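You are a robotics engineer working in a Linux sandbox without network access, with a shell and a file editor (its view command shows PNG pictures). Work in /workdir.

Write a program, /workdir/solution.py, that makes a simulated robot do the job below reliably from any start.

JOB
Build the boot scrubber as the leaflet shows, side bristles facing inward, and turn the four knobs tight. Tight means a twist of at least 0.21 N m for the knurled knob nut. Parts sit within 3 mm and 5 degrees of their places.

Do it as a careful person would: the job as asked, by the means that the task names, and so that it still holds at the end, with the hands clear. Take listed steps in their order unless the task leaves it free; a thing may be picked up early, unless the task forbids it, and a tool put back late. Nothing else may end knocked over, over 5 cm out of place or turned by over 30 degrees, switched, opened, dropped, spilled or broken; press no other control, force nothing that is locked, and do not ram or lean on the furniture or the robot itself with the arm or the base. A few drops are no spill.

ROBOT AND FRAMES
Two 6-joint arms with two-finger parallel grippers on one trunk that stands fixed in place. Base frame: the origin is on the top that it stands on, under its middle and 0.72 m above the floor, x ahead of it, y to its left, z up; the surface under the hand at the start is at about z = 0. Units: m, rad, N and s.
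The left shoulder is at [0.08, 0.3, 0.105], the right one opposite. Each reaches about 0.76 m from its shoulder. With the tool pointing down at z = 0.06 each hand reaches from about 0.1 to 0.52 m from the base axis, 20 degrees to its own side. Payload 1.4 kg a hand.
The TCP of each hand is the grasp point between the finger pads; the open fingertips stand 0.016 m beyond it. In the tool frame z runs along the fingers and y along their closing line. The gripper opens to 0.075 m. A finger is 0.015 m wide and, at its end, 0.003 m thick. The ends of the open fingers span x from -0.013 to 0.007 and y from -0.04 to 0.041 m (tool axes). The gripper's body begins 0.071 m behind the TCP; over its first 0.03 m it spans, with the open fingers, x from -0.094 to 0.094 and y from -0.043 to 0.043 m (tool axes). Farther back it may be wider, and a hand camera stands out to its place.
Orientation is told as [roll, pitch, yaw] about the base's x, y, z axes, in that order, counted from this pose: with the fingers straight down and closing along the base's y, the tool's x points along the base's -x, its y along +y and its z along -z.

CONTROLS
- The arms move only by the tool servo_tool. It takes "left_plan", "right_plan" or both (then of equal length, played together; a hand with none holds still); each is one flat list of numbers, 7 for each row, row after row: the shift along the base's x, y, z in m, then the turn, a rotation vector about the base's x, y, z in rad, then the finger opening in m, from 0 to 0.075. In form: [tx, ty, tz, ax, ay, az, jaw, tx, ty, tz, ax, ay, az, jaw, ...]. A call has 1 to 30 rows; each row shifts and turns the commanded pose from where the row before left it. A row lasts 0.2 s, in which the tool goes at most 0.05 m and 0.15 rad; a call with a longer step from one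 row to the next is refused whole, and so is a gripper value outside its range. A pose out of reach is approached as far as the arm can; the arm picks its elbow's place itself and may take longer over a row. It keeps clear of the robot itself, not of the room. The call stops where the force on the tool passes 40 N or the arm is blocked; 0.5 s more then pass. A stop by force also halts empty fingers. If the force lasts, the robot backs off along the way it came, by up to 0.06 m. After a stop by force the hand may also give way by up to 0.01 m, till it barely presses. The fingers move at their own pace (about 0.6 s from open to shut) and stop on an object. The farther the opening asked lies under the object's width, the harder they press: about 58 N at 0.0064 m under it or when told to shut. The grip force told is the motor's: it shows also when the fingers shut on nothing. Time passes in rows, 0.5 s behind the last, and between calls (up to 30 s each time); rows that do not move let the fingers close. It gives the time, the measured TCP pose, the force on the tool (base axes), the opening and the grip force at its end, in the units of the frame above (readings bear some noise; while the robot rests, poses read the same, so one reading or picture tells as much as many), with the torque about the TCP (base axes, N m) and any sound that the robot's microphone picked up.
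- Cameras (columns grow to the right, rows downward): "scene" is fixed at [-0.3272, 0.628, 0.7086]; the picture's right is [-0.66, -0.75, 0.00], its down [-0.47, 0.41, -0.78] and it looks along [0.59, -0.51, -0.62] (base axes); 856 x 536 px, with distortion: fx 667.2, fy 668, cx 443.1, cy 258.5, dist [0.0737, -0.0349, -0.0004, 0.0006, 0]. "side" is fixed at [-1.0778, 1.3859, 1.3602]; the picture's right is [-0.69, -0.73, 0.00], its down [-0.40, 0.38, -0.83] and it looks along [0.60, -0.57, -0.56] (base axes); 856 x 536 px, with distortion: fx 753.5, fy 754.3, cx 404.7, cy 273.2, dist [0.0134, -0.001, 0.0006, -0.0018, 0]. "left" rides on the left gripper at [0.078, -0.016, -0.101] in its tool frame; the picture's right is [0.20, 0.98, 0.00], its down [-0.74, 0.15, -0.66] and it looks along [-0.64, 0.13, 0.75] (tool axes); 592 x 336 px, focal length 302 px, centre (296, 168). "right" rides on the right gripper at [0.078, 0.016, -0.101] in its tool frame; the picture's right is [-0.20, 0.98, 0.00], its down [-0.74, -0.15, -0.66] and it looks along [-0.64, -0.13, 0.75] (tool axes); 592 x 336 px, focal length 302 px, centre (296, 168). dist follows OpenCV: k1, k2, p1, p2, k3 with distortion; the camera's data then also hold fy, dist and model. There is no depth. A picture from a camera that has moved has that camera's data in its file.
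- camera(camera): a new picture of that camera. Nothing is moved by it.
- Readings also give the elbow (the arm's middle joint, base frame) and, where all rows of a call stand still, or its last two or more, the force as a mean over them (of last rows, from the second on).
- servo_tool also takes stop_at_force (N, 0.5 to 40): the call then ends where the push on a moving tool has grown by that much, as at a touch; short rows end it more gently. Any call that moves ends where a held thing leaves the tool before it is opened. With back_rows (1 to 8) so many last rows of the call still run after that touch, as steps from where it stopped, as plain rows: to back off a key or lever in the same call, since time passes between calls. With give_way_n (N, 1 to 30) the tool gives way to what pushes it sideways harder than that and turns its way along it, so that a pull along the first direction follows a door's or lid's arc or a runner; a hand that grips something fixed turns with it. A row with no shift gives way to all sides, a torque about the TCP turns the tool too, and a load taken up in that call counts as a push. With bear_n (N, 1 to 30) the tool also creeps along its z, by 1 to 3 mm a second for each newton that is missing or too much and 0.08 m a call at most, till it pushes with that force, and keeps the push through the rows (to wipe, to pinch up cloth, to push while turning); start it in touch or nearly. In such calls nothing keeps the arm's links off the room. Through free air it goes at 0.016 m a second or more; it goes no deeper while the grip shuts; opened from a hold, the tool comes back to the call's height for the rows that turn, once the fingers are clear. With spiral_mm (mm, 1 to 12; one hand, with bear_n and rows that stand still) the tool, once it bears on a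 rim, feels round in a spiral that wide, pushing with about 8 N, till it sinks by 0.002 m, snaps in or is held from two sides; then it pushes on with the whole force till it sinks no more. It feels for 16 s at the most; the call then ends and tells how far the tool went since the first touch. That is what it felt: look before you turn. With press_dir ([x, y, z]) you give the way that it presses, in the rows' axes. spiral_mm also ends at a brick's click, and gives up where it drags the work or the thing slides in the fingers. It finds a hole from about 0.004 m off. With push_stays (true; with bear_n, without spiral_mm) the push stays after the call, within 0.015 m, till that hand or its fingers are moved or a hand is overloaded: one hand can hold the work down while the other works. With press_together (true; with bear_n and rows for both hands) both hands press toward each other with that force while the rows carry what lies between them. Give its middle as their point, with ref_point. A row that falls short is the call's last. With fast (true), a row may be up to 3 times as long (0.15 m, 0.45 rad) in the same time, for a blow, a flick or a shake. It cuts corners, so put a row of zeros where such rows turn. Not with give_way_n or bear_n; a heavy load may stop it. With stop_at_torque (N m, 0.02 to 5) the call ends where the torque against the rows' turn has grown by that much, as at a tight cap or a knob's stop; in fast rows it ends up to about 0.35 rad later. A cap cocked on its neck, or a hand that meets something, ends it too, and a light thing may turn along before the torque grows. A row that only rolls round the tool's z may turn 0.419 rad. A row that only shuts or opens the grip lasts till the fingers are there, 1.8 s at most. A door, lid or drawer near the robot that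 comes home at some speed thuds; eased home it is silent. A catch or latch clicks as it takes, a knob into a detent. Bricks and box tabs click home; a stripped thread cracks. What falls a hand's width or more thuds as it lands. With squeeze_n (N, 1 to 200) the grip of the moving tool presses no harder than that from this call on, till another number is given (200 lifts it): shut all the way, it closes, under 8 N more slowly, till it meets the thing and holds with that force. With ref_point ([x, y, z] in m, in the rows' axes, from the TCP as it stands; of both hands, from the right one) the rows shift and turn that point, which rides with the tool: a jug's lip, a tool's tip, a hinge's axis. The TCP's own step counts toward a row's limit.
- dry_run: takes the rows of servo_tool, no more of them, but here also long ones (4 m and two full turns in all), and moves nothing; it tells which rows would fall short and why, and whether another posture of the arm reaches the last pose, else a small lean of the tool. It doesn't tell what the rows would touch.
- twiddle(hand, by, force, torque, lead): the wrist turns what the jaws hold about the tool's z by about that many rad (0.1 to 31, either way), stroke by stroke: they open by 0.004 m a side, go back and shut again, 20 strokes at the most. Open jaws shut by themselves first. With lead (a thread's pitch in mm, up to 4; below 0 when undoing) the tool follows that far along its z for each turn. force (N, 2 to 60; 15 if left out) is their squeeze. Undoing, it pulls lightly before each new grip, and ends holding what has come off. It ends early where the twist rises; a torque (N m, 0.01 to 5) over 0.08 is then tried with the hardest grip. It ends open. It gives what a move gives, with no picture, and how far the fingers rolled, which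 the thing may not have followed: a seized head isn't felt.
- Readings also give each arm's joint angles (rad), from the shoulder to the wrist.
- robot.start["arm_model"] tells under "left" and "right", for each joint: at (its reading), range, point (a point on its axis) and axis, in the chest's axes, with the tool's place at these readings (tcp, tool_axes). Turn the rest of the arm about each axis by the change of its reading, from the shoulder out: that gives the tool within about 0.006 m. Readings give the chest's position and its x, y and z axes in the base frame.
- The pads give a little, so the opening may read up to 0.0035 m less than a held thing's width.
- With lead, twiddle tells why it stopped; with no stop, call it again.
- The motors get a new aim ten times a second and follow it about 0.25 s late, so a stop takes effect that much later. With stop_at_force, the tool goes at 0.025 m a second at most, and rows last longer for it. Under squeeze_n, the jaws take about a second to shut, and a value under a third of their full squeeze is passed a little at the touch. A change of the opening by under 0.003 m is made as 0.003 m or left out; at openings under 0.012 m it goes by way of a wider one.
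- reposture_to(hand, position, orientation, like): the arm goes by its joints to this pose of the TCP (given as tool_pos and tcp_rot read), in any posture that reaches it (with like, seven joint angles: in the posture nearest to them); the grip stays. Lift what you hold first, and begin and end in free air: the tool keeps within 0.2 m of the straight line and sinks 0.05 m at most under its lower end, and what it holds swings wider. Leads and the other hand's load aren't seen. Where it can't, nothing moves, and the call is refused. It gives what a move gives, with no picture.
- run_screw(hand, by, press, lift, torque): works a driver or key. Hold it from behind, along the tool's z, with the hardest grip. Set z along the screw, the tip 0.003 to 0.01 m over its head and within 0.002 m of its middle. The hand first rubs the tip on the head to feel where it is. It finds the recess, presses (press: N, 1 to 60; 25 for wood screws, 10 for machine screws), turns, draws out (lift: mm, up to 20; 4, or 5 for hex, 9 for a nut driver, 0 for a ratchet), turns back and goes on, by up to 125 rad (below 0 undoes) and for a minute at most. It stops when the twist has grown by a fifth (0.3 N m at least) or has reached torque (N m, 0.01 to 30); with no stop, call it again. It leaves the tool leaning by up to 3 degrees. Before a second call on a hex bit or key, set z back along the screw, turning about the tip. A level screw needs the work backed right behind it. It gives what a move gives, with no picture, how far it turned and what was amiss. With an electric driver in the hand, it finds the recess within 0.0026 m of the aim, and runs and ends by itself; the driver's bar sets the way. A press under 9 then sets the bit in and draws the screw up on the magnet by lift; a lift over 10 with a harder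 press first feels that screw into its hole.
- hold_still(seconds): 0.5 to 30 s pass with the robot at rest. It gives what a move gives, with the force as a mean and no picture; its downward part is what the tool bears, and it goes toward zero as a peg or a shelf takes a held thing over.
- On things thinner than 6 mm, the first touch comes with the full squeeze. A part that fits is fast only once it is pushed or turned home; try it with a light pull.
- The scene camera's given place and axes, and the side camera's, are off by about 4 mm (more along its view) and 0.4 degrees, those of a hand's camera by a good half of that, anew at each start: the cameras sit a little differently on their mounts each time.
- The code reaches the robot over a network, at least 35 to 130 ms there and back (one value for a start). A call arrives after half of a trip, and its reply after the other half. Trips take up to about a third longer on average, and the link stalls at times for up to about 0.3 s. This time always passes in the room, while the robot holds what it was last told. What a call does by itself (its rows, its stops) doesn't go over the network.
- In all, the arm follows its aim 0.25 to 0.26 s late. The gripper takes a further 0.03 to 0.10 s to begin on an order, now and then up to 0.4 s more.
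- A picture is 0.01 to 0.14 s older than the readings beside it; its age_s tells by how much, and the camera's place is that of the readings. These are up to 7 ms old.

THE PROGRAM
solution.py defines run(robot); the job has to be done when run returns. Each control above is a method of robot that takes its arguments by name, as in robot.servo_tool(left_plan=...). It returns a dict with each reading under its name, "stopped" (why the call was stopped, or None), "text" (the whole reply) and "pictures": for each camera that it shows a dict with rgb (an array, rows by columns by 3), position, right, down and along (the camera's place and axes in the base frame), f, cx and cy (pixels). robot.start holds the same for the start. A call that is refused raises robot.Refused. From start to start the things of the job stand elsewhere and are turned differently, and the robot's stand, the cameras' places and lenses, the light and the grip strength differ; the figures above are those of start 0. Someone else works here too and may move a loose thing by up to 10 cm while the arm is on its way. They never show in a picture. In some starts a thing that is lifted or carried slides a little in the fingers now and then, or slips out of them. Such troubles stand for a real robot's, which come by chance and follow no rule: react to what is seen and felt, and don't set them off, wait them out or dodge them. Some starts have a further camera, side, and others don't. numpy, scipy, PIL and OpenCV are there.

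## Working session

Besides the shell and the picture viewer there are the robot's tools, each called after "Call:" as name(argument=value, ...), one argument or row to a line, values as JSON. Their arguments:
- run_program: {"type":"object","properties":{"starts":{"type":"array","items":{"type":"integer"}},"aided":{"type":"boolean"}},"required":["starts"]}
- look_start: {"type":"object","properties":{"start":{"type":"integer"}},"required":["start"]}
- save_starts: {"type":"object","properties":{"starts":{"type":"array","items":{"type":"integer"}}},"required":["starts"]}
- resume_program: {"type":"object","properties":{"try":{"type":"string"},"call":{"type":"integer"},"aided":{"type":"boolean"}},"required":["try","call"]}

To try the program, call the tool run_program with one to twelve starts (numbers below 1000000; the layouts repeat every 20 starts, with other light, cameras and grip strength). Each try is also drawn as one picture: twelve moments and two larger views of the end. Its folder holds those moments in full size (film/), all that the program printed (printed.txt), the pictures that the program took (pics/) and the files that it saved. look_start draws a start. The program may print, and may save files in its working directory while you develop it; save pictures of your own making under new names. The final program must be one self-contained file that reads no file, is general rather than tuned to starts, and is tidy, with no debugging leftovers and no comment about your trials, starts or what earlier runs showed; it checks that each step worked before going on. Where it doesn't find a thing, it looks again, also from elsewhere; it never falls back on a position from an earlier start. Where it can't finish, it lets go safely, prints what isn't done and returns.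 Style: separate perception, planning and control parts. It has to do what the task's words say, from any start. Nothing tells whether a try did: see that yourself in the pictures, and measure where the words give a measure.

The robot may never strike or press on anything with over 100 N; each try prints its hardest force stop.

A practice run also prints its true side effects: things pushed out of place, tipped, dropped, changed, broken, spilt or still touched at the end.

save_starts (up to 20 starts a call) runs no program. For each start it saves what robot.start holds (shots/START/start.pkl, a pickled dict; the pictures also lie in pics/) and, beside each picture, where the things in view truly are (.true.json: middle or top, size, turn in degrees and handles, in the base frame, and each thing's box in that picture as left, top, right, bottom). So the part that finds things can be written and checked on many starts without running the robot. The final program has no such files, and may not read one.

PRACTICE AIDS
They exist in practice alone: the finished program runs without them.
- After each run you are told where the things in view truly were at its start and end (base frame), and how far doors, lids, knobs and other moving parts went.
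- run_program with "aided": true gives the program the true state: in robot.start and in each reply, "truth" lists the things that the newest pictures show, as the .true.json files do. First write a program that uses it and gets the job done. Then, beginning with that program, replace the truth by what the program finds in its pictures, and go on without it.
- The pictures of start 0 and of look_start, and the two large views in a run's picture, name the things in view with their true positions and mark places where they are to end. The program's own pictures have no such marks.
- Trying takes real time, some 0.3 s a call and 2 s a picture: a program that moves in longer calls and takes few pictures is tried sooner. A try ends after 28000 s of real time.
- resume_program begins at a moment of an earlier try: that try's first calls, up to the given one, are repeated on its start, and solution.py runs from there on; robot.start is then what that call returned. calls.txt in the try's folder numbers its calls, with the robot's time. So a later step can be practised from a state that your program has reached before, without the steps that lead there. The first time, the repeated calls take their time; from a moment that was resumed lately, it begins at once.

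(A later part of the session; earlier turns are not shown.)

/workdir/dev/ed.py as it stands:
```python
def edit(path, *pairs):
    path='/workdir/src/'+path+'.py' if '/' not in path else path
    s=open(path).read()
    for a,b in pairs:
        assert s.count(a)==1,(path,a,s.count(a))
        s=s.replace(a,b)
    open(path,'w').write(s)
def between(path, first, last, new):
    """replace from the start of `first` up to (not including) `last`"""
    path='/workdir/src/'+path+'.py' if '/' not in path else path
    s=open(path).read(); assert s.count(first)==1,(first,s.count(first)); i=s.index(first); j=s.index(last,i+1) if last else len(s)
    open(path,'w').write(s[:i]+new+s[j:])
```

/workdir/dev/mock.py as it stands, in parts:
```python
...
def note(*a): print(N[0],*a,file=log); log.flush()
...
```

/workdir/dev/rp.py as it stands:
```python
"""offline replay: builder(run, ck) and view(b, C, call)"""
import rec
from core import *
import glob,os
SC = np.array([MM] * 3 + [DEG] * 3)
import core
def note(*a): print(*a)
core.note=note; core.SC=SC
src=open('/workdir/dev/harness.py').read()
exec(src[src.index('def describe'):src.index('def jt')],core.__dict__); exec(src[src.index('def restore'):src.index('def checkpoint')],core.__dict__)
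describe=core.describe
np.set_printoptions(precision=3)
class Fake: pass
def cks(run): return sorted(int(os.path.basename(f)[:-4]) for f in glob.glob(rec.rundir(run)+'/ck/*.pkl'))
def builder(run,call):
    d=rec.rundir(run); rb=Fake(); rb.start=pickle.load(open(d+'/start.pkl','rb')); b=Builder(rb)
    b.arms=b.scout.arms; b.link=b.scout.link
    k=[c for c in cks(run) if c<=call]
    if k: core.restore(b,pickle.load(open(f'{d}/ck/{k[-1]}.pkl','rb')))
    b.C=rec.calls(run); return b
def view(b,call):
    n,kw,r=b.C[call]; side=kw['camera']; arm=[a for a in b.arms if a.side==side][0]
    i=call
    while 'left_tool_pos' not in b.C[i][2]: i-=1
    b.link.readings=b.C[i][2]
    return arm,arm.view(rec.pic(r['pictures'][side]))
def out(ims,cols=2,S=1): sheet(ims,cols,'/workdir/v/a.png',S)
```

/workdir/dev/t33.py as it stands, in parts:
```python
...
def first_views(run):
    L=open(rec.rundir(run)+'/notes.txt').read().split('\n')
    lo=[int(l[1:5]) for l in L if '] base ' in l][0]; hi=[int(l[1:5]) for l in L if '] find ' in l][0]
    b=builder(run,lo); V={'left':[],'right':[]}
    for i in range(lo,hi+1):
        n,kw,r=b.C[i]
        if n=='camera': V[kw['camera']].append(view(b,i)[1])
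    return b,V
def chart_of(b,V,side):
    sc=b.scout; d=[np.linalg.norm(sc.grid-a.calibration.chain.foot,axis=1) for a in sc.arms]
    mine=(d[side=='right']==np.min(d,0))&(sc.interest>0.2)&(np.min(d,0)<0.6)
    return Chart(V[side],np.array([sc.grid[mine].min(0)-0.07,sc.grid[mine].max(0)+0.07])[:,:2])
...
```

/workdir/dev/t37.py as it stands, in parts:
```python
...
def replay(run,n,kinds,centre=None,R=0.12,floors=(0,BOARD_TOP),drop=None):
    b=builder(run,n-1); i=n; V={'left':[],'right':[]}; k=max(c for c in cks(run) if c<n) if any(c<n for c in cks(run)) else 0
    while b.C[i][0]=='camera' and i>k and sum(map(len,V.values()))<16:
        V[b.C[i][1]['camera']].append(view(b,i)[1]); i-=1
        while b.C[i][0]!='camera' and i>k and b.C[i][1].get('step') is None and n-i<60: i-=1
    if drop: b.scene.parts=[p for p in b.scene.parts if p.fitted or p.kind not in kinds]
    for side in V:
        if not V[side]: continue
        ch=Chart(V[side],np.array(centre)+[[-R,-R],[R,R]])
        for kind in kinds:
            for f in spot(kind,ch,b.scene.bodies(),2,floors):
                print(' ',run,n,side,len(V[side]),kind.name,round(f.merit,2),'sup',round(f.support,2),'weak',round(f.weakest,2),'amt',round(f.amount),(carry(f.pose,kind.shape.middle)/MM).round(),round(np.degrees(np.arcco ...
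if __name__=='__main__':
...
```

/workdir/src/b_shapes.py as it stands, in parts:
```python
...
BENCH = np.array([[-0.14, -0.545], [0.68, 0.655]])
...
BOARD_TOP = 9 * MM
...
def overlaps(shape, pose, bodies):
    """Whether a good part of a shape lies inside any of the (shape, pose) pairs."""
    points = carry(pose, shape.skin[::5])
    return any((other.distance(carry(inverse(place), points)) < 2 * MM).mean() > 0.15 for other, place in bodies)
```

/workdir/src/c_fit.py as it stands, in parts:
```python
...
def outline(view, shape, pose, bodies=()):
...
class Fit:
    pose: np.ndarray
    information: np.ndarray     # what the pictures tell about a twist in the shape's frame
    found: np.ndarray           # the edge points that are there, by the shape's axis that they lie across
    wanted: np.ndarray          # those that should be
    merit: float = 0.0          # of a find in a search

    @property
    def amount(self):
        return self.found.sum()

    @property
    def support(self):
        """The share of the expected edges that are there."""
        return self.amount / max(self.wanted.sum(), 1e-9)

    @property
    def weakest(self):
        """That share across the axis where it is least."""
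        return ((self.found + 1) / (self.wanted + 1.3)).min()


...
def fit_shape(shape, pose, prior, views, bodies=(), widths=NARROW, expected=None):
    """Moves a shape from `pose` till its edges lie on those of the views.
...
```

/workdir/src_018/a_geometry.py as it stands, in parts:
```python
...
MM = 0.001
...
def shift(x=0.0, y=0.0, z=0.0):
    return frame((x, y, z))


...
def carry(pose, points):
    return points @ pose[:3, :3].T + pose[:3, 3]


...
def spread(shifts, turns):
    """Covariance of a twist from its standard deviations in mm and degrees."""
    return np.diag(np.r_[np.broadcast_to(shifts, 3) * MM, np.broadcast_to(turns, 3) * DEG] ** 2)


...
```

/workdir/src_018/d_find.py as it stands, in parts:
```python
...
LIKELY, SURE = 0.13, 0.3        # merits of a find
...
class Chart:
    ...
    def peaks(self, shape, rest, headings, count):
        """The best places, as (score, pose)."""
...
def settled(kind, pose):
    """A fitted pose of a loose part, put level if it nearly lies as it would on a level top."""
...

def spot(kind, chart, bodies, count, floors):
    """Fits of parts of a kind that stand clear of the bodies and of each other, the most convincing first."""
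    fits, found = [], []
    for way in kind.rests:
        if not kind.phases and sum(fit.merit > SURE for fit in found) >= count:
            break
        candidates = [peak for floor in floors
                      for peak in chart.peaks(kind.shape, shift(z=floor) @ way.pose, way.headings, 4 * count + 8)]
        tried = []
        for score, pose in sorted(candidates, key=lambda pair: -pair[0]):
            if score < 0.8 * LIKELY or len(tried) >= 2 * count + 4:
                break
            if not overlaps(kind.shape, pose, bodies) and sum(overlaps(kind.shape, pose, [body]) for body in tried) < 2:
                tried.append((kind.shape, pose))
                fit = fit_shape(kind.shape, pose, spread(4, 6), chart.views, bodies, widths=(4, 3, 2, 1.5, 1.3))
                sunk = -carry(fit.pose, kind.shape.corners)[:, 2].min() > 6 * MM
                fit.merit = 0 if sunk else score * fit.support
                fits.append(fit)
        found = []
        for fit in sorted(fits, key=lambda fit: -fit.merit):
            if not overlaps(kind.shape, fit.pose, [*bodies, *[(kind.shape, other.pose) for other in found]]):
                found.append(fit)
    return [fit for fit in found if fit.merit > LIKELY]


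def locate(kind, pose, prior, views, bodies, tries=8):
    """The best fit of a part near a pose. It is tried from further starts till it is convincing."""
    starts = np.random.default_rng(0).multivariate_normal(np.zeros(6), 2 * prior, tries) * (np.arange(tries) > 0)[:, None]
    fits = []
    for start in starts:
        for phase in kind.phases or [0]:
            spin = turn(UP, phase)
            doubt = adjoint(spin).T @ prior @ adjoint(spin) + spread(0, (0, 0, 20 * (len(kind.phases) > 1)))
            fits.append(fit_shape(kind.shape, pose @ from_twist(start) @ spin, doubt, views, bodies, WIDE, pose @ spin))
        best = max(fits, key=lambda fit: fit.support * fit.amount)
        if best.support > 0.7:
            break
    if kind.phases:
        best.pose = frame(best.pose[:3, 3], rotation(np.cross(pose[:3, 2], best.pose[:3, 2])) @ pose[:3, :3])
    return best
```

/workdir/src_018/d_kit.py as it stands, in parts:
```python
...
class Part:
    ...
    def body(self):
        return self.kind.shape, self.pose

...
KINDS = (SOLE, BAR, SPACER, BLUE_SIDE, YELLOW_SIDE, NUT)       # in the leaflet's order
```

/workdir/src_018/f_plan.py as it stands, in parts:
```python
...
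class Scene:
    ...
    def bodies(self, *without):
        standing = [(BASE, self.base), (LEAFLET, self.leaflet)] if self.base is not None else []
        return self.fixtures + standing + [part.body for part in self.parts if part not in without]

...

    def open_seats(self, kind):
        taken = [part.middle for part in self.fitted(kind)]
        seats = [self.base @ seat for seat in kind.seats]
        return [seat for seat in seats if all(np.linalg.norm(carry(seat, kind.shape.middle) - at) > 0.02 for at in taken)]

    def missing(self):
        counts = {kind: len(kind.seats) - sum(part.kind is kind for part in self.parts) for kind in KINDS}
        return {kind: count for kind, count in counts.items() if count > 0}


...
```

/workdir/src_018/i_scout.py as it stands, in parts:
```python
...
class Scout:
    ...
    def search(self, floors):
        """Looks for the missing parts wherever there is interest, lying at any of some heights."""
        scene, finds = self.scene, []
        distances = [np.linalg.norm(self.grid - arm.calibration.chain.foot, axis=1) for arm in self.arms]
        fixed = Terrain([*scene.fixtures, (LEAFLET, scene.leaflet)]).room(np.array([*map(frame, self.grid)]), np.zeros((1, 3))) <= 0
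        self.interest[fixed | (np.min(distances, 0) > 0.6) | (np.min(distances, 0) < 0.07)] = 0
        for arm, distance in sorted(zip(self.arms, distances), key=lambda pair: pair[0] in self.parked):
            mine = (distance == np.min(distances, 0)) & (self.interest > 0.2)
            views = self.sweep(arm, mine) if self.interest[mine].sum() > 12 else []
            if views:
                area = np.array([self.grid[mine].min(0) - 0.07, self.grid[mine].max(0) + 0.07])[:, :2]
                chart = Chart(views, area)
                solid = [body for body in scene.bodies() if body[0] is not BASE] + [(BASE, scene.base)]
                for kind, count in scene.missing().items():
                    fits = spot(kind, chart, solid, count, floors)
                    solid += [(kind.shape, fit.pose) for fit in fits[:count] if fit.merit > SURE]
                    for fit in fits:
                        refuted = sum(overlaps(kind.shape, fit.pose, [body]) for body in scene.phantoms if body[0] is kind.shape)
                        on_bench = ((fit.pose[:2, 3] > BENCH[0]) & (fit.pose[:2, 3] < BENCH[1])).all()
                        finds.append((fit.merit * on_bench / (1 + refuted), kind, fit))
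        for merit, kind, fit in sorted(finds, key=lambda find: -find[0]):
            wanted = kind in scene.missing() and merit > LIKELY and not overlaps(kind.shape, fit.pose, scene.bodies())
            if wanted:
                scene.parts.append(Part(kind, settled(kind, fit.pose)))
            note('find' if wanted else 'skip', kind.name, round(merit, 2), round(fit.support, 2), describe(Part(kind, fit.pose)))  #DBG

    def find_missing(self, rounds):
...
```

```bash
cd /workdir/dev && cat > ed3.py <<'EOF'
from ed import *
edit('c_fit',
("""    merit: float = 0.0          # of a find in a search
""",""))
between('d_find','def spot(','def locate(','''def spot(kind, chart, bodies, count, floors):
    """Parts of a kind that stand clear of the bodies and of each other, as (merit, pose), the most convincing first."""
    shape, trials, finds = kind.shape, [], []
    for way in kind.rests:
        if not kind.phases and sum(merit > SURE for merit, _ in finds) >= count:
            break
        candidates = [peak for floor in floors for peak in chart.peaks(shape, shift(z=floor) @ way.pose, way.headings, 4 * count + 8)]
        tried = []
        for score, pose in sorted(candidates, key=lambda pair: -pair[0]):
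            if score < 0.8 * LIKELY or len(tried) >= 2 * count + 4:
                break
            if not overlaps(shape, pose, bodies) and sum(overlaps(shape, pose, [body]) for body in tried) < 2:
                tried.append((shape, pose))
                fit = fit_shape(shape, pose, spread(4, 6), chart.views, bodies, widths=(4, 3, 2, 1.5, 1.3))
                unhidden = fit.wanted.sum() / sum([outline(view, shape, fit.pose).weights.sum() for view in chart.views], 5)
                if carry(fit.pose, shape.corners)[:, 2].min() > -6 * MM and not overlaps(shape, fit.pose, bodies):
                    trials.append((min(fit.support, 1.3 * fit.weakest) * min(2 * unhidden, 1), score, fit.pose))
        finds = []
        for quality, _, pose in sorted(trials, key=lambda trial: -trial[0]):
            if not overlaps(shape, pose, [(shape, other) for _, other in finds]):
                score = max(score for _, score, other in trials if overlaps(shape, pose, [(shape, other)]))
                finds.append((quality * score, pose))
    return sorted((find for find in finds if find[0] > LIKELY), key=lambda find: -find[0])


''')
edit('i_scout',
("""                    fits = spot(kind, chart, solid, count, floors)
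                    solid += [(kind.shape, fit.pose) for fit in fits[:count] if fit.merit > SURE]
                    for fit in fits:
                        refuted = sum(overlaps(kind.shape, fit.pose, [body]) for body in scene.phantoms if body[0] is kind.shape)
                        on_bench = ((fit.pose[:2, 3] > BENCH[0]) & (fit.pose[:2, 3] < BENCH[1])).all()
                        finds.append((fit.merit * on_bench / (1 + refuted), kind, fit))
        for merit, kind, fit in sorted(finds, key=lambda find: -find[0]):
            wanted = kind in scene.missing() and merit > LIKELY and not overlaps(kind.shape, fit.pose, scene.bodies())
            if wanted:
                scene.parts.append(Part(kind, settled(kind, fit.pose)))
            note('find' if wanted else 'skip', kind.name, round(merit, 2), round(fit.support, 2), describe(Part(kind, fit.pose)))  #DBG
""","""                    spotted = spot(kind, chart, solid, count, floors)
                    solid += [(kind.shape, pose) for merit, pose in spotted[:count] if merit > SURE]
                    finds += [(merit * scene.credit(kind, pose), kind, pose) for merit, pose in spotted]
        for merit, kind, pose in sorted(finds, key=lambda find: -find[0]):
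            wanted = kind in scene.missing() and merit > LIKELY and not overlaps(kind.shape, pose, scene.bodies())
            if wanted:
                scene.parts.append(Part(kind, settled(kind, pose)))
            note('find' if wanted else 'skip', round(merit, 2), describe(Part(kind, pose)))  #DBG
"""))
edit('f_plan',
("""    def open_seats(self, kind):
""","""    def credit(self, kind, pose):
        \"\"\"How far a find is to be believed: not at all off the bench, and the less the more often it was wrong before.\"\"\"
        refuted = sum(shape is kind.shape and overlaps(shape, pose, [(shape, other)]) and abs(pose[2, 2] - other[2, 2]) < 0.5
                      for shape, other in self.phantoms)
        return ((pose[:2, 3] > BENCH[0]) & (pose[:2, 3] < BENCH[1])).all() / (1 + refuted)

    def open_seats(self, kind):
"""))
EOF
cat ed.py; python ed3.py; sed -i "s/for f in spot(kind,ch,b.scene.bodies(),2,floors):/for m,P in spot(kind,ch,b.scene.bodies(),2,floors):/; s/round(f.merit,2),'sup',round(f.support,2),'weak',round(f.weakest,2),'amt',round(f.amount),/round(m,2),/; s/f\.pose/P/g" t37.py; python t37.py
cat > t38.py <<'EOF'
from t33 import *
np.set_printoptions(precision=0)
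for run in sys.argv[1:]:
    b,V=first_views(run); F=[]
    for side in V:
        ch=chart_of(b,V,side); solid=b.scene.bodies()
        for kind in KINDS:
            fits=spot(kind,ch,solid,len(kind.seats),(0,BOARD_TOP)); solid+=[(kind.shape,p) for m,p in fits[:len(kind.seats)] if m>SURE]
            F+=[(m,kind,p) for m,p in fits]
    print(run,flush=True)
    for kind in KINDS:
        fs=sorted([f for f in F if f[1] is kind],key=lambda f:-f[0]); n=len(kind.seats)
        print('  ',kind.name[:6],[round(float(f[0]),2) for f in fs[:n]],'|',*[f"{f[0]:.2f}{carry(f[2],kind.shape.middle)/MM}" for f in fs[n:n+2]], *[f" weak:{carry(f[2],kind.shape.middle)/MM} t{np.degrees(np.arccos(f[2][2,2])):.0f}" for f in fs[:n] if f[0]<0.3])
EOF
(python t38.py 018_start{20,21,22,23,24,25} > /tmp/a.txt &  python t38.py 018_start{26,28,30,32,35,36} > /tmp/b.txt; wait); cat /tmp/a.txt /tmp/b.txt
```

```text
def edit(path, *pairs):
    path='/workdir/src/'+path+'.py' if '/' not in path else path
    s=open(path).read()
    for a,b in pairs:
        assert s.count(a)==1,(path,a,s.count(a))
        s=s.replace(a,b)
    open(path,'w').write(s)
def between(path, first, last, new):
    """replace from the start of `first` up to (not including) `last`"""
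    path='/workdir/src/'+path+'.py' if '/' not in path else path
    s=open(path).read(); assert s.count(first)==1,(first,s.count(first)); i=s.index(first); j=s.index(last,i+1) if last else len(s)
    open(path,'w').write(s[:i]+new+s[j:])
  018_start21 814 right 3 knob 0.38 [ 468. -458.   17.] 179
  018_start21 863 left 3 knob 0.18 [120.  -1.  18.] 77
  018_start21 863 right 3 knob 0.32 [120.  -3.  18.] 90
  018_start21 946 left 8 knob 0.24 [120.   1.  12.] 2
  018_start21 946 right 8 knob 0.26 [119.   1.  20.] 66
  018_start21 997 left 8 knob 0.22 [119.   0.  12.] 2
  018_start21 997 right 8 knob 0.28 [111. -10.  23.] 2
  018_start21 1084 left 8 knob 0.23 [119.   1.  12.] 2
  018_start21 1084 right 8 knob 0.25 [111.  -9.  22.] 0
  018_start24 632 left 8 yellow side brush 0.13 [356. -64.  25.] 91
  018_start20 333 left 3 sleeve 0.3 [504. 370.  10.] 86
  018_start20 333 left 3 sleeve 0.3 [502. 330.  11.] 100
  018_start20 333 left 3 sleeve 0.13 [495. 350.  10.] 77
  018_start20 392 left 3 sleeve 0.29 [501. 330.   8.] 86
018_start20
   red so [0.51, 0.44, 0.44] |
   scrape [0.43, 0.38] | 0.13[303. -85.  17.]
   sleeve [0.48, 0.36, 0.28, 0.27] |  weak:[502. 369.  16.] t88  weak:[501. 330.   9.] t89
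   blue s [0.54, 0.5] |
   yellow [0.49, 0.41] |
   knob [0.4, 0.4, 0.35, 0.28] |  weak:[ 434. -135.   23.] t3
018_start21
   red so [0.47, 0.46, 0.41] |
   scrape [0.45, 0.36] |
   sleeve [0.52, 0.45, 0.42, 0.39] | 0.21[ 465. -456.   20.]
   blue s [0.49, 0.37] |
   yellow [0.48, 0.44] |
   knob [0.4, 0.35, 0.31, 0.3] | 0.17[ 442. -457.   27.]
018_start22
   red so [0.51, 0.47, 0.47] |
   scrape [0.42, 0.37] |
   sleeve [0.43, 0.42, 0.41, 0.36] | 0.22[158. 659.  21.] 0.20[189. 122.  18.]
   blue s [0.38, 0.28] |  weak:[ 245. -210.   23.] t1
   yellow [0.45, 0.32] |
   knob [0.61, 0.44, 0.29, 0.29] |  weak:[ 419. -120.   21.] t2  weak:[ 441. -203.   21.] t2
018_start23
   red so [0.48, 0.47, 0.45] |
   scrape [0.43, 0.43] | 0.19[310. -53.  17.] 0.16[325. -84.  15.]
   sleeve [0.39, 0.38, 0.38, 0.32] | 0.14[470. 196.  19.]
   blue s [0.53, 0.51] |
   yellow [0.46, 0.42] |
   knob [0.45, 0.38, 0.36, 0.28] |  weak:[ 452. -358.   21.] t1
018_start24
   red so [0.54, 0.45, 0.43] |
   scrape [0.41, 0.27] |  weak:[196. 525.  26.] t9
   sleeve [0.48, 0.36, 0.28, 0.22] | 0.14[103. 551.  19.]  weak:[517. 475.  14.] t90  weak:[444. 469.  24.] t1
   blue s [0.5, 0.41] |
   yellow [0.47, 0.44] |
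   knob [0.41, 0.33, 0.31, 0.28] |  weak:[ 449. -205.   23.] t1
018_start25
   red so [0.47, 0.43, 0.4] |
   scrape [0.39, 0.37] |
   sleeve [0.46, 0.35, 0.31, 0.31] | 0.18[ 379. -510.   20.] 0.16[ 377. -527.   22.]
   blue s [0.4, 0.34] |
   yellow [0.37, 0.29] |  weak:[ 276. -282.   26.] t1
   knob [0.45, 0.39, 0.26, 0.17] |  weak:[ 439. -128.   25.] t2  weak:[ 436. -188.   23.] t5
018_start26
   red so [0.53, 0.52, 0.45] |
   scrape [0.48, 0.39] |
   sleeve [0.57, 0.56, 0.53, 0.47] | 0.20[ 166. -435.   20.] 0.13[159. 419.  12.]
   blue s [0.49, 0.46] |
   yellow [0.49, 0.46] |
   knob [0.33, 0.33, 0.29, 0.25] |  weak:[ 434. -103.   21.] t1  weak:[ 414. -255.   23.] t1
018_start28
   red so [0.44, 0.44, 0.37] |
   scrape [0.42, 0.32] |
   sleeve [0.42, 0.41, 0.34, 0.26] | 0.18[ 233. -517.   24.] 0.15[491. 387.  19.]  weak:[513. 510.  11.] t89
   blue s [0.44, 0.37] |
   yellow [0.28, 0.25] |  weak:[ 269. -289.   26.] t8  weak:[ 251. -436.   28.] t3
   knob [0.33, 0.29, 0.28, 0.22] |  weak:[ 437. -136.   22.] t2  weak:[ 436. -207.   25.] t3  weak:[ 418. -427.   20.] t87
018_start30
   red so [0.48, 0.44, 0.43] |
   scrape [0.38, 0.36] |
   sleeve [0.55, 0.42, 0.36, 0.35] | 0.18[200. 665.  13.]
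   blue s [0.53, 0.52] |
   yellow [0.53, 0.45] |
   knob [0.6, 0.47, 0.29, 0.28] |  weak:[ 410. -300.   23.] t1  weak:[ 439. -200.   22.] t2
018_start32
   red so [0.5, 0.45, 0.42] |
   scrape [0.43, 0.29] | 0.16[242. 517.  33.]  weak:[241. 527.  21.] t21
   sleeve [0.42, 0.4, 0.37, 0.31] | 0.20[466. -55.  13.] 0.17[184. -56.  19.]
   blue s [0.5, 0.49] |
   yellow [0.59, 0.44] |
   knob [0.4, 0.36, 0.34, 0.26] |  weak:[ 404. -347.   23.] t2
018_start35
   red so [0.54, 0.5, 0.46] | 0.17[188. 281.  29.]
   scrape [0.47, 0.29] |  weak:[222. 552.   8.] t110
   sleeve [0.54, 0.34, 0.27, 0.27] | 0.19[ 58. -15.  22.]  weak:[433. 262.  20.] t2  weak:[420. 336.  21.] t0
   blue s [0.35, 0.35] |
   yellow [0.34, 0.26] |  weak:[ 225. -454.   21.] t8
   knob [0.22, 0.22, 0.21, 0.17] |  weak:[ 448. -203.   22.] t1  weak:[ 324. -360.   23.] t2  weak:[ 442. -106.   23.] t2  weak:[ 444. -329.   22.] t2
018_start36
   red so [0.55, 0.42, 0.41] | 0.19[414. 315.  30.]
   scrape [0.34, 0.33] | 0.14[ 290. -108.   19.]
   sleeve [0.5, 0.36, 0.34, 0.3] |
   blue s [0.53, 0.34] |
   yellow [0.41, 0.34] |
   knob [0.53, 0.48, 0.35, 0.28] |  weak:[ 485. -108.   20.] t3
```

```bash
cd /workdir; ls; wc -l src/*.py; ls dev | head -80
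```

```text
__pycache__
dev
pics
runs
shots
solution.py
src
src_017
src_018
start0
v
   219 src/a_geometry.py
    78 src/b_shapes.py
   192 src/c_fit.py
   192 src/d_find.py
   139 src/d_kit.py
   165 src/e_kin.py
   234 src/f_plan.py
   195 src/g_transfer.py
   157 src/h_arm.py
   294 src/i_scout.py
   435 src/j_build.py
  2300 total
G.pkl
base0.py
build.sh
cal.pkl
cal1.py
cal2.pkl
cal2.py
cal3.py
cal4.py
cal5.py
core.py
ed.py
ed1.py
ed2.py
ed3.py
eng0.py
geo1.pkl
geo1.py
geo2.pkl
geo2.py
geo3.py
geo4.py
geo5.py
harness.py
kin0.py
lay.py
loads.py
mock.py
nt.sh
rec.py
rp.py
sv.py
t1.py
t10.py
t11.py
t12.py
t13.py
t14.py
t15.py
t16.py
t17.py
t18.py
t19.py
t2.py
t20.py
t21.py
t22.py
t3.py
t30.py
t31.py
t32.py
t33.py
t34.py
t35.py
t36.py
t37.py
t38.py
t4.py
t5.py
t6.py
t7.py
t8.py
t9.py
vw.py
x1.py
x2.py
x3.py
x4.py
x_common.py
```

```bash
cd /workdir; cat src/j_build.py
```

```text
# =============================================================================
# Control: taking, fitting and turning parts
# =============================================================================

class Fitter:
    """The moves by which a hand takes a part, and fits it or sets it down."""

    GRIP = 50               # N
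    CLEARANCE = 3.5 * MM    # under a part while it is lined up
    # Shifts to try (mm), along and across the camera's line of sight: to get a part on, and to free it where it catches.
    PECKS = [(0, 0), (0, 0), (1.2, 0), (-1.2, 0), (0, 1), (0, -1), (0, 0), (2.4, 0), (-2.4, 0), (3.6, 0), (-3.6, 0)]
    NUDGES = [(0, 0), (3, 0), (-3, 0), (0, 2.5), (0, -2.5), (5, 0), (-5, 0), (3, 3), (-3, -3), (3, -3), (-3, 3), (0, 0)]

    def __init__(self, scout):
        self.scout, self.scene = scout, scout.scene

    # ---- a part in the hand

    def pick(self, arm, part, grasp, stop):
        part.pose = stop.pose
        hold, planned = inverse(stop.pose) @ stop.tool, part.middle
        arm.jaw = min(grasp.width + 2 * TAKE_GAP, OPEN)
        arm.travel(arm.reach.hover(stop.tool, 0.04, 0.07), self.scene.terrain())
        self.scout.check_around(arm, part)
        arm.go(drawn_back(part.pose @ hold, 0.024))
        self.scout.check_around(arm, part)
        tool = part.pose @ hold
        if np.linalg.norm(part.middle - planned) > 0.012 or arm.calibration.solve(tool)[1] < 0:
            part.pose = settled(part.kind, part.pose)
            raise Setback(f"the {part.kind.name} has moved")
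        arm.go(drawn_back(tool, 0.02), tool, step=0.012, touching=True)
        note('down', to_twist(inverse(tool) @ arm.pose) / SC)  #DBG
        if gap(arm.pose, tool)[0] > 5 * MM:
            raise Setback(f"the fingers didn't get round the {part.kind.name}")
        short = from_twist(to_twist(inverse(arm.pose) @ tool) * [1, 0, 1, 0, 1, 0])     # the pads put the rest right
        arm.grip(0, squeeze_n=self.GRIP)
        note('shut', arm.opening / MM, grasp.width / MM)  #DBG
        arm.load, arm.held, arm.origin = part, short @ inverse(grasp.pose), arm.pose
        if part.kind in (SOLE, BLUE_SIDE) and abs(carry(part.pose, part.kind.shape.corners)[:, 2] - BOARD_TOP).min() < 4 * MM:
            self.scene.vacate(part.middle[:2])
        arm.go(arm.reach.hover(tool, 0.04, 0.06), step=0.02)
        if not grasp.width - 7 * MM < arm.opening < grasp.width + 4 * MM:
            raise Setback(f"the {part.kind.name} isn't in the fingers as it should be")
        self.see_load(arm, arm.look(), 2.0)

    def see_load(self, arm, view, doubt=1.0):
        """Measures how the part lies in the fingers. `doubt` is about how many mm it may have shifted."""
        part, tool = arm.load, arm.pose
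        turns = np.array([0.3, 0.5, 0.3] if part.kind.phases else [0.6, 1.8, 0.6])

        def sought(shifts, turns, tries):
            prior = spread_about(np.eye(4), arm.held, shifts * np.array([1, 0.6, 1]), turns)
            return locate(part.kind, tool @ arm.held, prior, [view], self.scene.bodies(part), tries)

        fit = sought(doubt, doubt * turns, 1)
        if fit.support < (0.75 if doubt >= 1 else 0.5):
            slipped = sought(3.5, (1.5, 4, 1.5), 25 if fit.support < 0.5 else 8)
            fit = slipped if slipped.support > fit.support + 0.1 else fit
        note('  load', part.kind.name, doubt, round(fit.support, 2), round(fit.amount), to_twist(inverse(tool) @ fit.pose @ inverse(arm.held)) / SC)  #DBG
        if fit.support < 0.35:
            raise Setback(f"the {part.kind.name} doesn't show in the fingers")
        part.pose, arm.held = fit.pose, inverse(tool) @ fit.pose
        view.riders.append(part.body)

    def measure(self, arm, doubt=1.0):
        """The motion from where the held part seems to be to where it is, and that true pose."""
        view = arm.look()
        self.see_load(arm, view, doubt)
        correction = self.scout.base_in(arm, view, arm.load)
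        if correction is None:
            raise Setback("the base isn't where it was")
        return correction, correction @ arm.load.pose

    def release(self, arm):
        part = arm.load
        part.pose = arm.pose @ arm.held
        arm.grip(arm.opening + 2 * RELEASE_GAP + 1.5 * MM)
        arm.load = None
        return part

    def set_down(self, arm, stop, measure=True):
        arm.travel(arm.reach.hover(stop.tool, 0.04, 0.06), self.scene.terrain(arm.load))
        if measure:
            self.see_load(arm, arm.look())
        tool = stop.pose @ inverse(arm.held)
        arm.settle(shift(z=0.008) @ tool, step=0.02)
        arm.go(shift(z=-1 * MM) @ tool, step=0.004, touching=True)
        part = self.release(arm)
        arm.go(drawn_back(tool, 0.02), arm.reach.hover(tool, 0.04, 0.06), step=0.02)
        if stop.topples or not self.scout.confirm(part, arm.look()):
            self.scout.lose(part)
        part.pose = settled(part.kind, part.pose)

    def unload(self, arm):
        """Sets down what the hand holds, on the bare bench or else where it came from."""
        part = arm.load
        part.pose = arm.pose @ arm.held
        if arm.is_empty():
            arm.load = None
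            self.scout.lose(part)
            return
        transfer = Transfer(part.kind, self.scene, self.scene.terrain(part))
        stop = transfer.nearest_stage(arm.reach, Grasp(inverse(arm.held), arm.opening))
        if np.isinf(stop.cost):
            stop = Stop(0, shift(z=2 * MM) @ arm.origin @ arm.held, arm.origin)
        self.set_down(arm, stop, measure=False)

    # ---- fitting

    def line_up(self, arm, target):
        """Brings the held part to a pose over the base, and gives the tool's pose for that."""
        kind = arm.load.kind
        tolerance = (0.6 if kind is NUT else 0.8 if kind is SPACER else 1.2) * MM
        for _ in range(3):
            correction, pose = self.measure(arm, 0.3)
            goal = inverse(correction) @ target @ inverse(arm.held)
            misses = carry(pose, kind.marks) - carry(target, kind.marks)
            note('  line', (misses / MM).round(1).tolist(), rotation_vector(pose[:3, :3] @ target[:3, :3].T) / DEG)  #DBG
            if np.linalg.norm(misses[:, :2], axis=1).max() < tolerance and np.abs(misses[:, 2]).max() < 2.5 * MM:
                break
            arm.settle(goal, step=0.02)
        return goal

    def offsets(self, arm, shifts):
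        sight = arm.pose[:3, :3] @ arm.reach.mount[:3, 3]
        axes = rotation(UP * np.arctan2(sight[1], sight[0]))
        return [frame(axes[:, :2] @ offset * MM) for offset in shifts]

    def approach(self, arm, stop):
        """Brings the held part close over where it first meets the scrubber, and gives that pose of the part."""
        kind = arm.load.kind
        entry = shift(z=kind.entry - stop.pose[2, 3]) @ stop.pose
        heights = (0.012, 0.028) if len(kind.holes) else (0.04, 0.05)
        arm.travel(arm.reach.hover(entry @ inverse(arm.held), *heights), self.scene.terrain(arm.load))
        correction, _ = self.measure(arm)
        arm.settle(inverse(correction) @ shift(z=self.CLEARANCE) @ entry @ inverse(arm.held), step=0.02)
        return entry

    def enter(self, arm, stop):
        """Gets the held part started on its studs, and gives the tool's pose that would put it at the stop.

        A round part's distance from the camera is measured poorly. Where it comes to stand on
        the stud's top, the depth that it seems to have tells by how much.
        """
        kind, entry, touches = arm.load.kind, self.approach(arm, stop), []
        depth, enough = (7 * MM, 1.9 * MM) if kind is NUT else (11 * MM, 5 * MM)
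        for offset in self.offsets(arm, self.PECKS):
            top = np.clip(min(touches) + 0.2 * MM, -1.6 * MM, 1.6 * MM) if touches and kind.phases else 0
            error = 1.3 * top * unit(entry[:3, 3] - (arm.pose @ arm.reach.mount)[:3, 3])
            target = offset @ frame(error + self.CLEARANCE * UP) @ entry
            goal = self.line_up(arm, target)
            arm.go(shift(z=-self.CLEARANCE - depth) @ goal, step=0.004, touching=True)
            correction, pose = self.measure(arm)
            touches.append(kind.entry - carry(pose, kind.marks)[:, 2].max())
            note('peck', kind.name, (target - entry)[:2, 3] / MM, 'seen', (kind.entry - carry(pose, kind.marks)[:, 2]) / MM, 'at', (pose[:2, 3] - entry[:2, 3]) / MM, 'tool z', round(arm.pose[2, 3] / MM, 1))  #DBG
            if touches[-1] - top > enough and np.linalg.norm((pose - entry)[:2, 3]) < 5 * MM:
                if kind.phases:
                    arm.held = inverse(arm.pose) @ frame([*(entry - pose)[:2, 3], top]) @ arm.pose @ arm.held
                return inverse(correction) @ stop.pose @ inverse(arm.held)
            arm.go(shift(z=2 * MM) @ goal, step=0.008)
        raise Setback(f"the {kind.name} doesn't go on")

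    def slide_on(self, arm, stop):
        """Slides the held part down its studs, and rocks it free where it catches."""
        tool = self.enter(arm, stop)
        offsets = self.offsets(arm, self.NUDGES)

        def height():
            return (arm.pose - tool)[2, 3]

        while True:
            goal = max(height() - 0.03, -1.5 * MM)
            arm.go((offsets[0] if height() > 0.035 else blend(np.eye(4), offsets[0], 0.5)) @ shift(z=goal) @ tool, step=0.012, touching=True)
            note('  lower', round(goal / MM), to_twist(inverse(shift(z=goal) @ tool) @ arm.pose) / SC, round((height() - goal) / MM, 1), arm.reading('wrist_force'))  #DBG
            if height() - goal > 11 * MM:
                note('JAM', arm.load.kind.name, round(height() / MM), self.NUDGES[-len(offsets)])  #DBG
                offsets.pop(0)
                if not offsets:
                    raise Setback(f"the {arm.load.kind.name} sticks on its way down")
                arm.go(offsets[0] @ shift(z=height() + 8 * MM) @ tool, step=0.012, touching=True)
            elif goal < 0:
                return

    def lay_in(self, arm, stop):
        """Lays the held sole brush between its ribs, with a rub to either side in case an end rests on one."""
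        above = shift(z=self.CLEARANCE) @ self.approach(arm, stop)
        tool = shift(z=(stop.pose - above)[2, 3]) @ self.line_up(arm, above)
        arm.go(*[frame(way * MM * stop.seat[:3, 0] - 3 * MM * UP) @ tool for way in (0, -3.5, 3.5, 0)], step=0.004, touching=True)

    def start_knob(self, arm, stop):
        """Turns the held knob onto its thread till it holds against a pull."""
        for _ in range(3):
            free = self.enter(arm, stop)
            tool, _ = arm.swing(shift(z=-7 * MM) @ free, (free @ arm.held)[:3, 3], -FIRST_TURN, touching=True)
            arm.move(shift(z=13 * MM) @ tool, step=0.004, touching=True)
            note('pull', (arm.pose - free)[2, 3] / MM, arm.reading('wrist_force'), arm.opening / MM)  #DBG
            if (arm.pose - free)[2, 3] < 0.5 * MM:
                arm.move(shift(z=4 * MM) @ tool, step=0.004, touching=True)
                return
            arm.go(arm.reach.hover(arm.pose, 0.008, 0.02), step=0.01)
        raise Setback("the knob doesn't take the thread")

    def fit(self, arm, stop):
        """Puts the held part on its seat. One that slips out right over it is looked for there, too."""
        kind = arm.load.kind
        try:
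            (self.start_knob if kind is NUT else self.lay_in if kind is SOLE else self.slide_on)(arm, stop)
        except Setback as setback:
            if np.linalg.norm((arm.pose @ arm.held - stop.pose)[:2, 3]) > 6 * MM or not arm.is_empty():
                raise
            print(setback)
            note('DROPPED over the seat', setback)  #DBG
        part = self.release(arm)
        if kind is NUT:
            part.pose, part.fitted = frame([*stop.seat[:2, 3], NUT.entry - KNOB_LEAD_IN]), True
            arm.grip(KNOB_OPENING)
            arm.go(arm.reach.hover(arm.pose, 0.015, 0.04), step=0.02)
        else:
            part.pose = shift(z=(stop.seat - stop.pose)[2, 3]) @ stop.pose
            arm.move(shift(z=0.02) @ arm.pose, step=0.012, touching=True)
            self.scout.inspect(part)


class Turner:
    """The moves by which a hand turns the knobs that are on their studs."""

    GRIP = 30               # N
    SNUG = 0.25             # N m at which a stroke stops
    TIGHT = 0.42            # N m as read: the 0.21 that is asked, the wrist's friction and a margin
    STIFFNESS = 9.0         # N m of the wrist for each rad that it is held back

    def __init__(self, scout):
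        self.scout, self.scene = scout, scout.scene

    def see_knob(self, arm, knob):
        """Where the hand's camera has a knob on its stud, in terms of the arm's own poses."""
        view = arm.look()
        fit = locate(NUT, knob.pose, spread((2, 2, 2), (0.5, 0.5, 0)), [view], self.scene.bodies(knob))
        correction = self.scout.base_in(arm, view)
        if correction is None:
            raise Setback("the base isn't where it was")
        miss = (correction @ fit.pose - knob.pose)[:3, 3]
        note('knob', round(fit.support, 2), round(fit.amount), 'counted', round(knob.pose[2, 3] / MM, 1), 'miss', miss / MM)  #DBG
        if fit.support < 0.4 or np.linalg.norm(miss[:2]) > 6 * MM:
            self.scout.lose(knob)
            raise Setback("the knob isn't on its stud")
        if miss[2] > 3 * MM:
            knob.pose = shift(z=miss[2]) @ knob.pose
        return (inverse(correction) @ knob.pose + fit.pose)[:3, 3] / 2

    def lean_on(self, arm, axis):
        """Turns the held knob on by small steps, and tells whether the twist has reached what makes it tight."""
        tool = arm.pose
        for _ in range(20):
            lacking = self.TIGHT - arm.twist(axis)
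            note('  lean', round(arm.twist(axis), 2), 'lag', rotation_vector(arm.pose[:3, :3] @ tool[:3, :3].T) / DEG, 'yaw', round(heading(arm.pose) / DEG, 1), arm.reading('wrist_force'), jt(arm))  #DBG
            if lacking <= 0:
                return True
            tool = turn_about(axis, -UP * (lacking / self.STIFFNESS + 0.8 * DEG)) @ tool
            if arm.move(tool, touching=True):
                break
        return False

    def screw(self, knob, most, pace):
        """Turns a knob clockwise, stroke by stroke, till it is tight but by `most` at the most. Gives the angle."""
        seat = frame([*knob.pose[:2, 3], NUT.seats[0][2, 3]])
        stroke = longest_stroke([arm.reach for arm in self.scout.arms], seat, self.scene.terrain(knob))
        if stroke is None:
            raise Failure("a knob is out of reach")
        arm = self.scout.arm_of(stroke.reach)
        note('stroke', arm.side, knob.pose[:3, 3] / MM, NUT.grasps.index(stroke.grasp), round(stroke.first / DEG), round(stroke.angle / DEG))  #DBG
        arm.jaw, total = KNOB_OPENING, 0.0
        arm.travel(arm.reach.hover(level(*knob.pose[:3, 3], stroke.first) @ stroke.grasp.pose, 0.018, 0.04), self.scene.terrain())
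        for count in range(int(most / stroke.angle) + 6):
            if count % 4 == 0:
                axis = self.see_knob(arm, knob)
            tool = level(*axis, stroke.first) @ stroke.grasp.pose
            arm.settle(tool, step=0.015)
            arm.grip(0, squeeze_n=self.GRIP)
            if abs(arm.opening - stroke.grasp.width) > 4 * MM:
                arm.grip(KNOB_OPENING)
                raise Setback("the fingers didn't get hold of the knob")
            angle = min(stroke.angle, most - total)
            _, stop = arm.swing(tool, axis, -angle, -PITCH * angle / TURN, touching=True, pace=pace, stop_at_torque=self.SNUG)
            twist = arm.twist(axis)  #DBG
            knob.tight = bool(stop) and knob.pose[2, 3] < seat[2, 3] + 4 * MM and self.lean_on(arm, axis)
            turned = (0.3 - heading(arm.pose @ inverse(tool))) % TURN - 0.3
            note('turn', count, stop and stop[:60], round(turned / DEG), 'twist', round(twist, 2), 'off', (arm.pose @ inverse(stroke.grasp.pose))[:3, 3] / MM - axis / MM, arm.reading('wrist_force'), 'tight' * knob.tight)  #DBG
            arm.grip(KNOB_OPENING)
            total, fall = total + turned, shift(z=-PITCH * turned / TURN)
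            axis, knob.pose = carry(fall, axis), fall @ knob.pose
            if knob.tight or total > most - 15 * DEG:
                arm.go(arm.reach.hover(arm.pose, 0.018, 0.04), step=0.02)
                return total
            arm.swing(level(*axis, stroke.first - turned) @ stroke.grasp.pose, axis, turned)
        raise Setback("the knob turns hard")


# =============================================================================
# Control: the job
# =============================================================================

class Builder:
    """Chooses step after step from what is known of the scene, and recovers from setbacks."""

    PATIENCE = 40           # steps without a further part on the scrubber; a setback counts threefold
    SLACK = 1.1 * MM        # left under each knob till all are on, since one that presses alone tips up the bar

    def __init__(self, robot):
        link = Link(robot)
        self.scout = Scout(link, [Arm(link, side) for side in ("left", "right")])
        self.scene, self.fitter, self.turner = self.scout.scene, Fitter(self.scout), Turner(self.scout)
        self.setbacks = Counter()       # that each part, and each pair of reach and grasp, has led to

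    def plan(self, kind):
        """A transfer of a part of a kind, and its first leg. Parts that lie in the way come first."""
        scene, reaches = self.scene, [arm.reach for arm in self.scout.arms]
        if scene.missing() and (self.scout.interest.max() > 0.5 or not scene.loose(kind)):
            self.scout.find_missing(2 if scene.loose(kind) else 3)
        loose = scene.loose(kind)
        if not loose:
            raise Failure(f"no further {kind.name} was found")
        for parts, lifted in [*[([part], [part]) for part in loose if scene.astray(part)], (loose, [])]:
            transfer = Transfer(kind, scene, scene.terrain(*lifted))
            choice = transfer.choose(reaches, parts, self.setbacks)
            if choice:
                return transfer, choice
        for part in loose:
            self.scout.lose(part)
        self.setbacks[kind] += 1
        raise (Setback if self.setbacks[kind] < 4 else Failure)(f"no way was found to take a {kind.name} to its seat")

    def advance(self, kind):
        """Takes a part of a kind, and fits it or sets it down where it can be taken better."""
        transfer, (part, reach, grasp, stop) = self.plan(kind)
        arm = self.scout.arm_of(reach)
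        note('PICK', arm.side, describe(part), 'grasp', kind.grasps.index(grasp), 'cost', round(transfer.cost, 1), round(stop.cost, 1))  #DBG
        try:
            self.fitter.pick(arm, part, grasp, stop)
            transfer.terrain = self.scene.terrain(part)
            stop = transfer.destination(reach, Grasp(inverse(arm.held), grasp.width, precise=grasp.precise))
            if np.isinf(stop.cost):
                raise Setback(f"the {kind.name} can't be brought anywhere as it is held")
            note('TO', stop.seat is not None, stop.pose[:3, 3] / MM, round(stop.cost, 1))  #DBG
            (self.fitter.set_down if stop.seat is None else self.fitter.fit)(arm, stop)
        except Setback:
            self.setbacks.update([part, (reach, grasp)])
            if self.setbacks[part] > 1 and arm.load is None and part in self.scene.loose(kind) and not self.scene.astray(part):
                self.scout.lose(part)
            raise

    def excess(self, knob):
        """The angle by which a knob can be turned before only its slack is left."""
        return (knob.pose[2, 3] - NUT.seats[0][2, 3] - self.SLACK) / PITCH * TURN

    def run_down(self, knob):
        self.turner.screw(knob, self.excess(knob), 1.0)

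    def tighten(self, knob):
        """Turns a knob tight. If it gives, the others may have come loose, and are tried again in turn."""
        turned = self.turner.screw(knob, 3 * TURN, 0.45)
        note('TIGHTENED', round(turned / DEG), knob.tight)  #DBG
        for other in self.scene.fitted(NUT):
            other.tight &= other is knob or turned < 20 * DEG
        self.scene.parts.sort(key=lambda part: part is knob)

    def next_step(self):
        """What is to be done next, as a function with its argument; None when the job is done."""
        knobs = [knob for knob in self.scene.fitted(NUT) if not knob.tight]
        steps = [(self.run_down, knob) for knob in knobs if self.excess(knob) > 45 * DEG]
        steps += [(self.advance, kind) for kind in KINDS if self.scene.open_seats(kind)]
        return next(iter(steps + [(self.tighten, knob) for knob in knobs]), None)

    def free_hands(self):
        for arm in self.scout.arms:
            if arm.load:
                self.fitter.unload(arm)
            arm.rise(self.scene.terrain())

    def withdraw(self):
        self.free_hands()
        for arm in self.scout.arms:
            self.scout.park(arm)

    def persist(self, *actions):
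        """Does some actions, from the first again after a setback."""
        for _ in range(4):
            try:
                for action in actions:
                    action()
                return
            except Setback as setback:
                print(f"{setback}; trying again")
                note('SETBACK in recovery', setback)  #DBG
                last = setback
        raise Failure(last)

    def build(self):
        self.persist(self.scout.find_base); checkpoint(self)  #DBG
        #REL self.persist(self.scout.find_base)
        self.scout.find_missing(3)
        efforts = Counter()
        while step := self.next_step():
            checkpoint(self)  #DBG
            stage = len(self.scene.fitted(*KINDS))
            efforts[stage] += 1
            if efforts[stage] > self.PATIENCE:
                raise Failure("trying again doesn't help")
            try:
                step[0](step[1])
            except Setback as setback:
                print(f"{setback}; trying again")
                note('SETBACK', setback)  #DBG
                efforts[stage] += 2
                self.persist(self.free_hands, self.scout.follow_base)

    def undone(self):
        """What is still to do, in words."""
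        counts = {f"{kind.name} to fit": len(kind.seats) - len(self.scene.fitted(kind)) for kind in KINDS}
        counts["knob to turn tight"] = len(NUT.seats) - sum(knob.tight for knob in self.scene.fitted(NUT))
        return ", ".join(f"{count} x {task}" for task, count in counts.items() if count)


def run(robot):
    builder = Builder(robot)
    try:
        builder.build()
        print("The boot scrubber is built, and its four knobs are tight.")
    except Failure as failure:
        print(f"Giving up: {failure}. Not done: {builder.undone()}.")
        note('FAILURE', failure)  #DBG
    try:
        builder.persist(builder.withdraw)
    except Failure as failure:
        print(f"The hands couldn't be taken clear: {failure}.")
```

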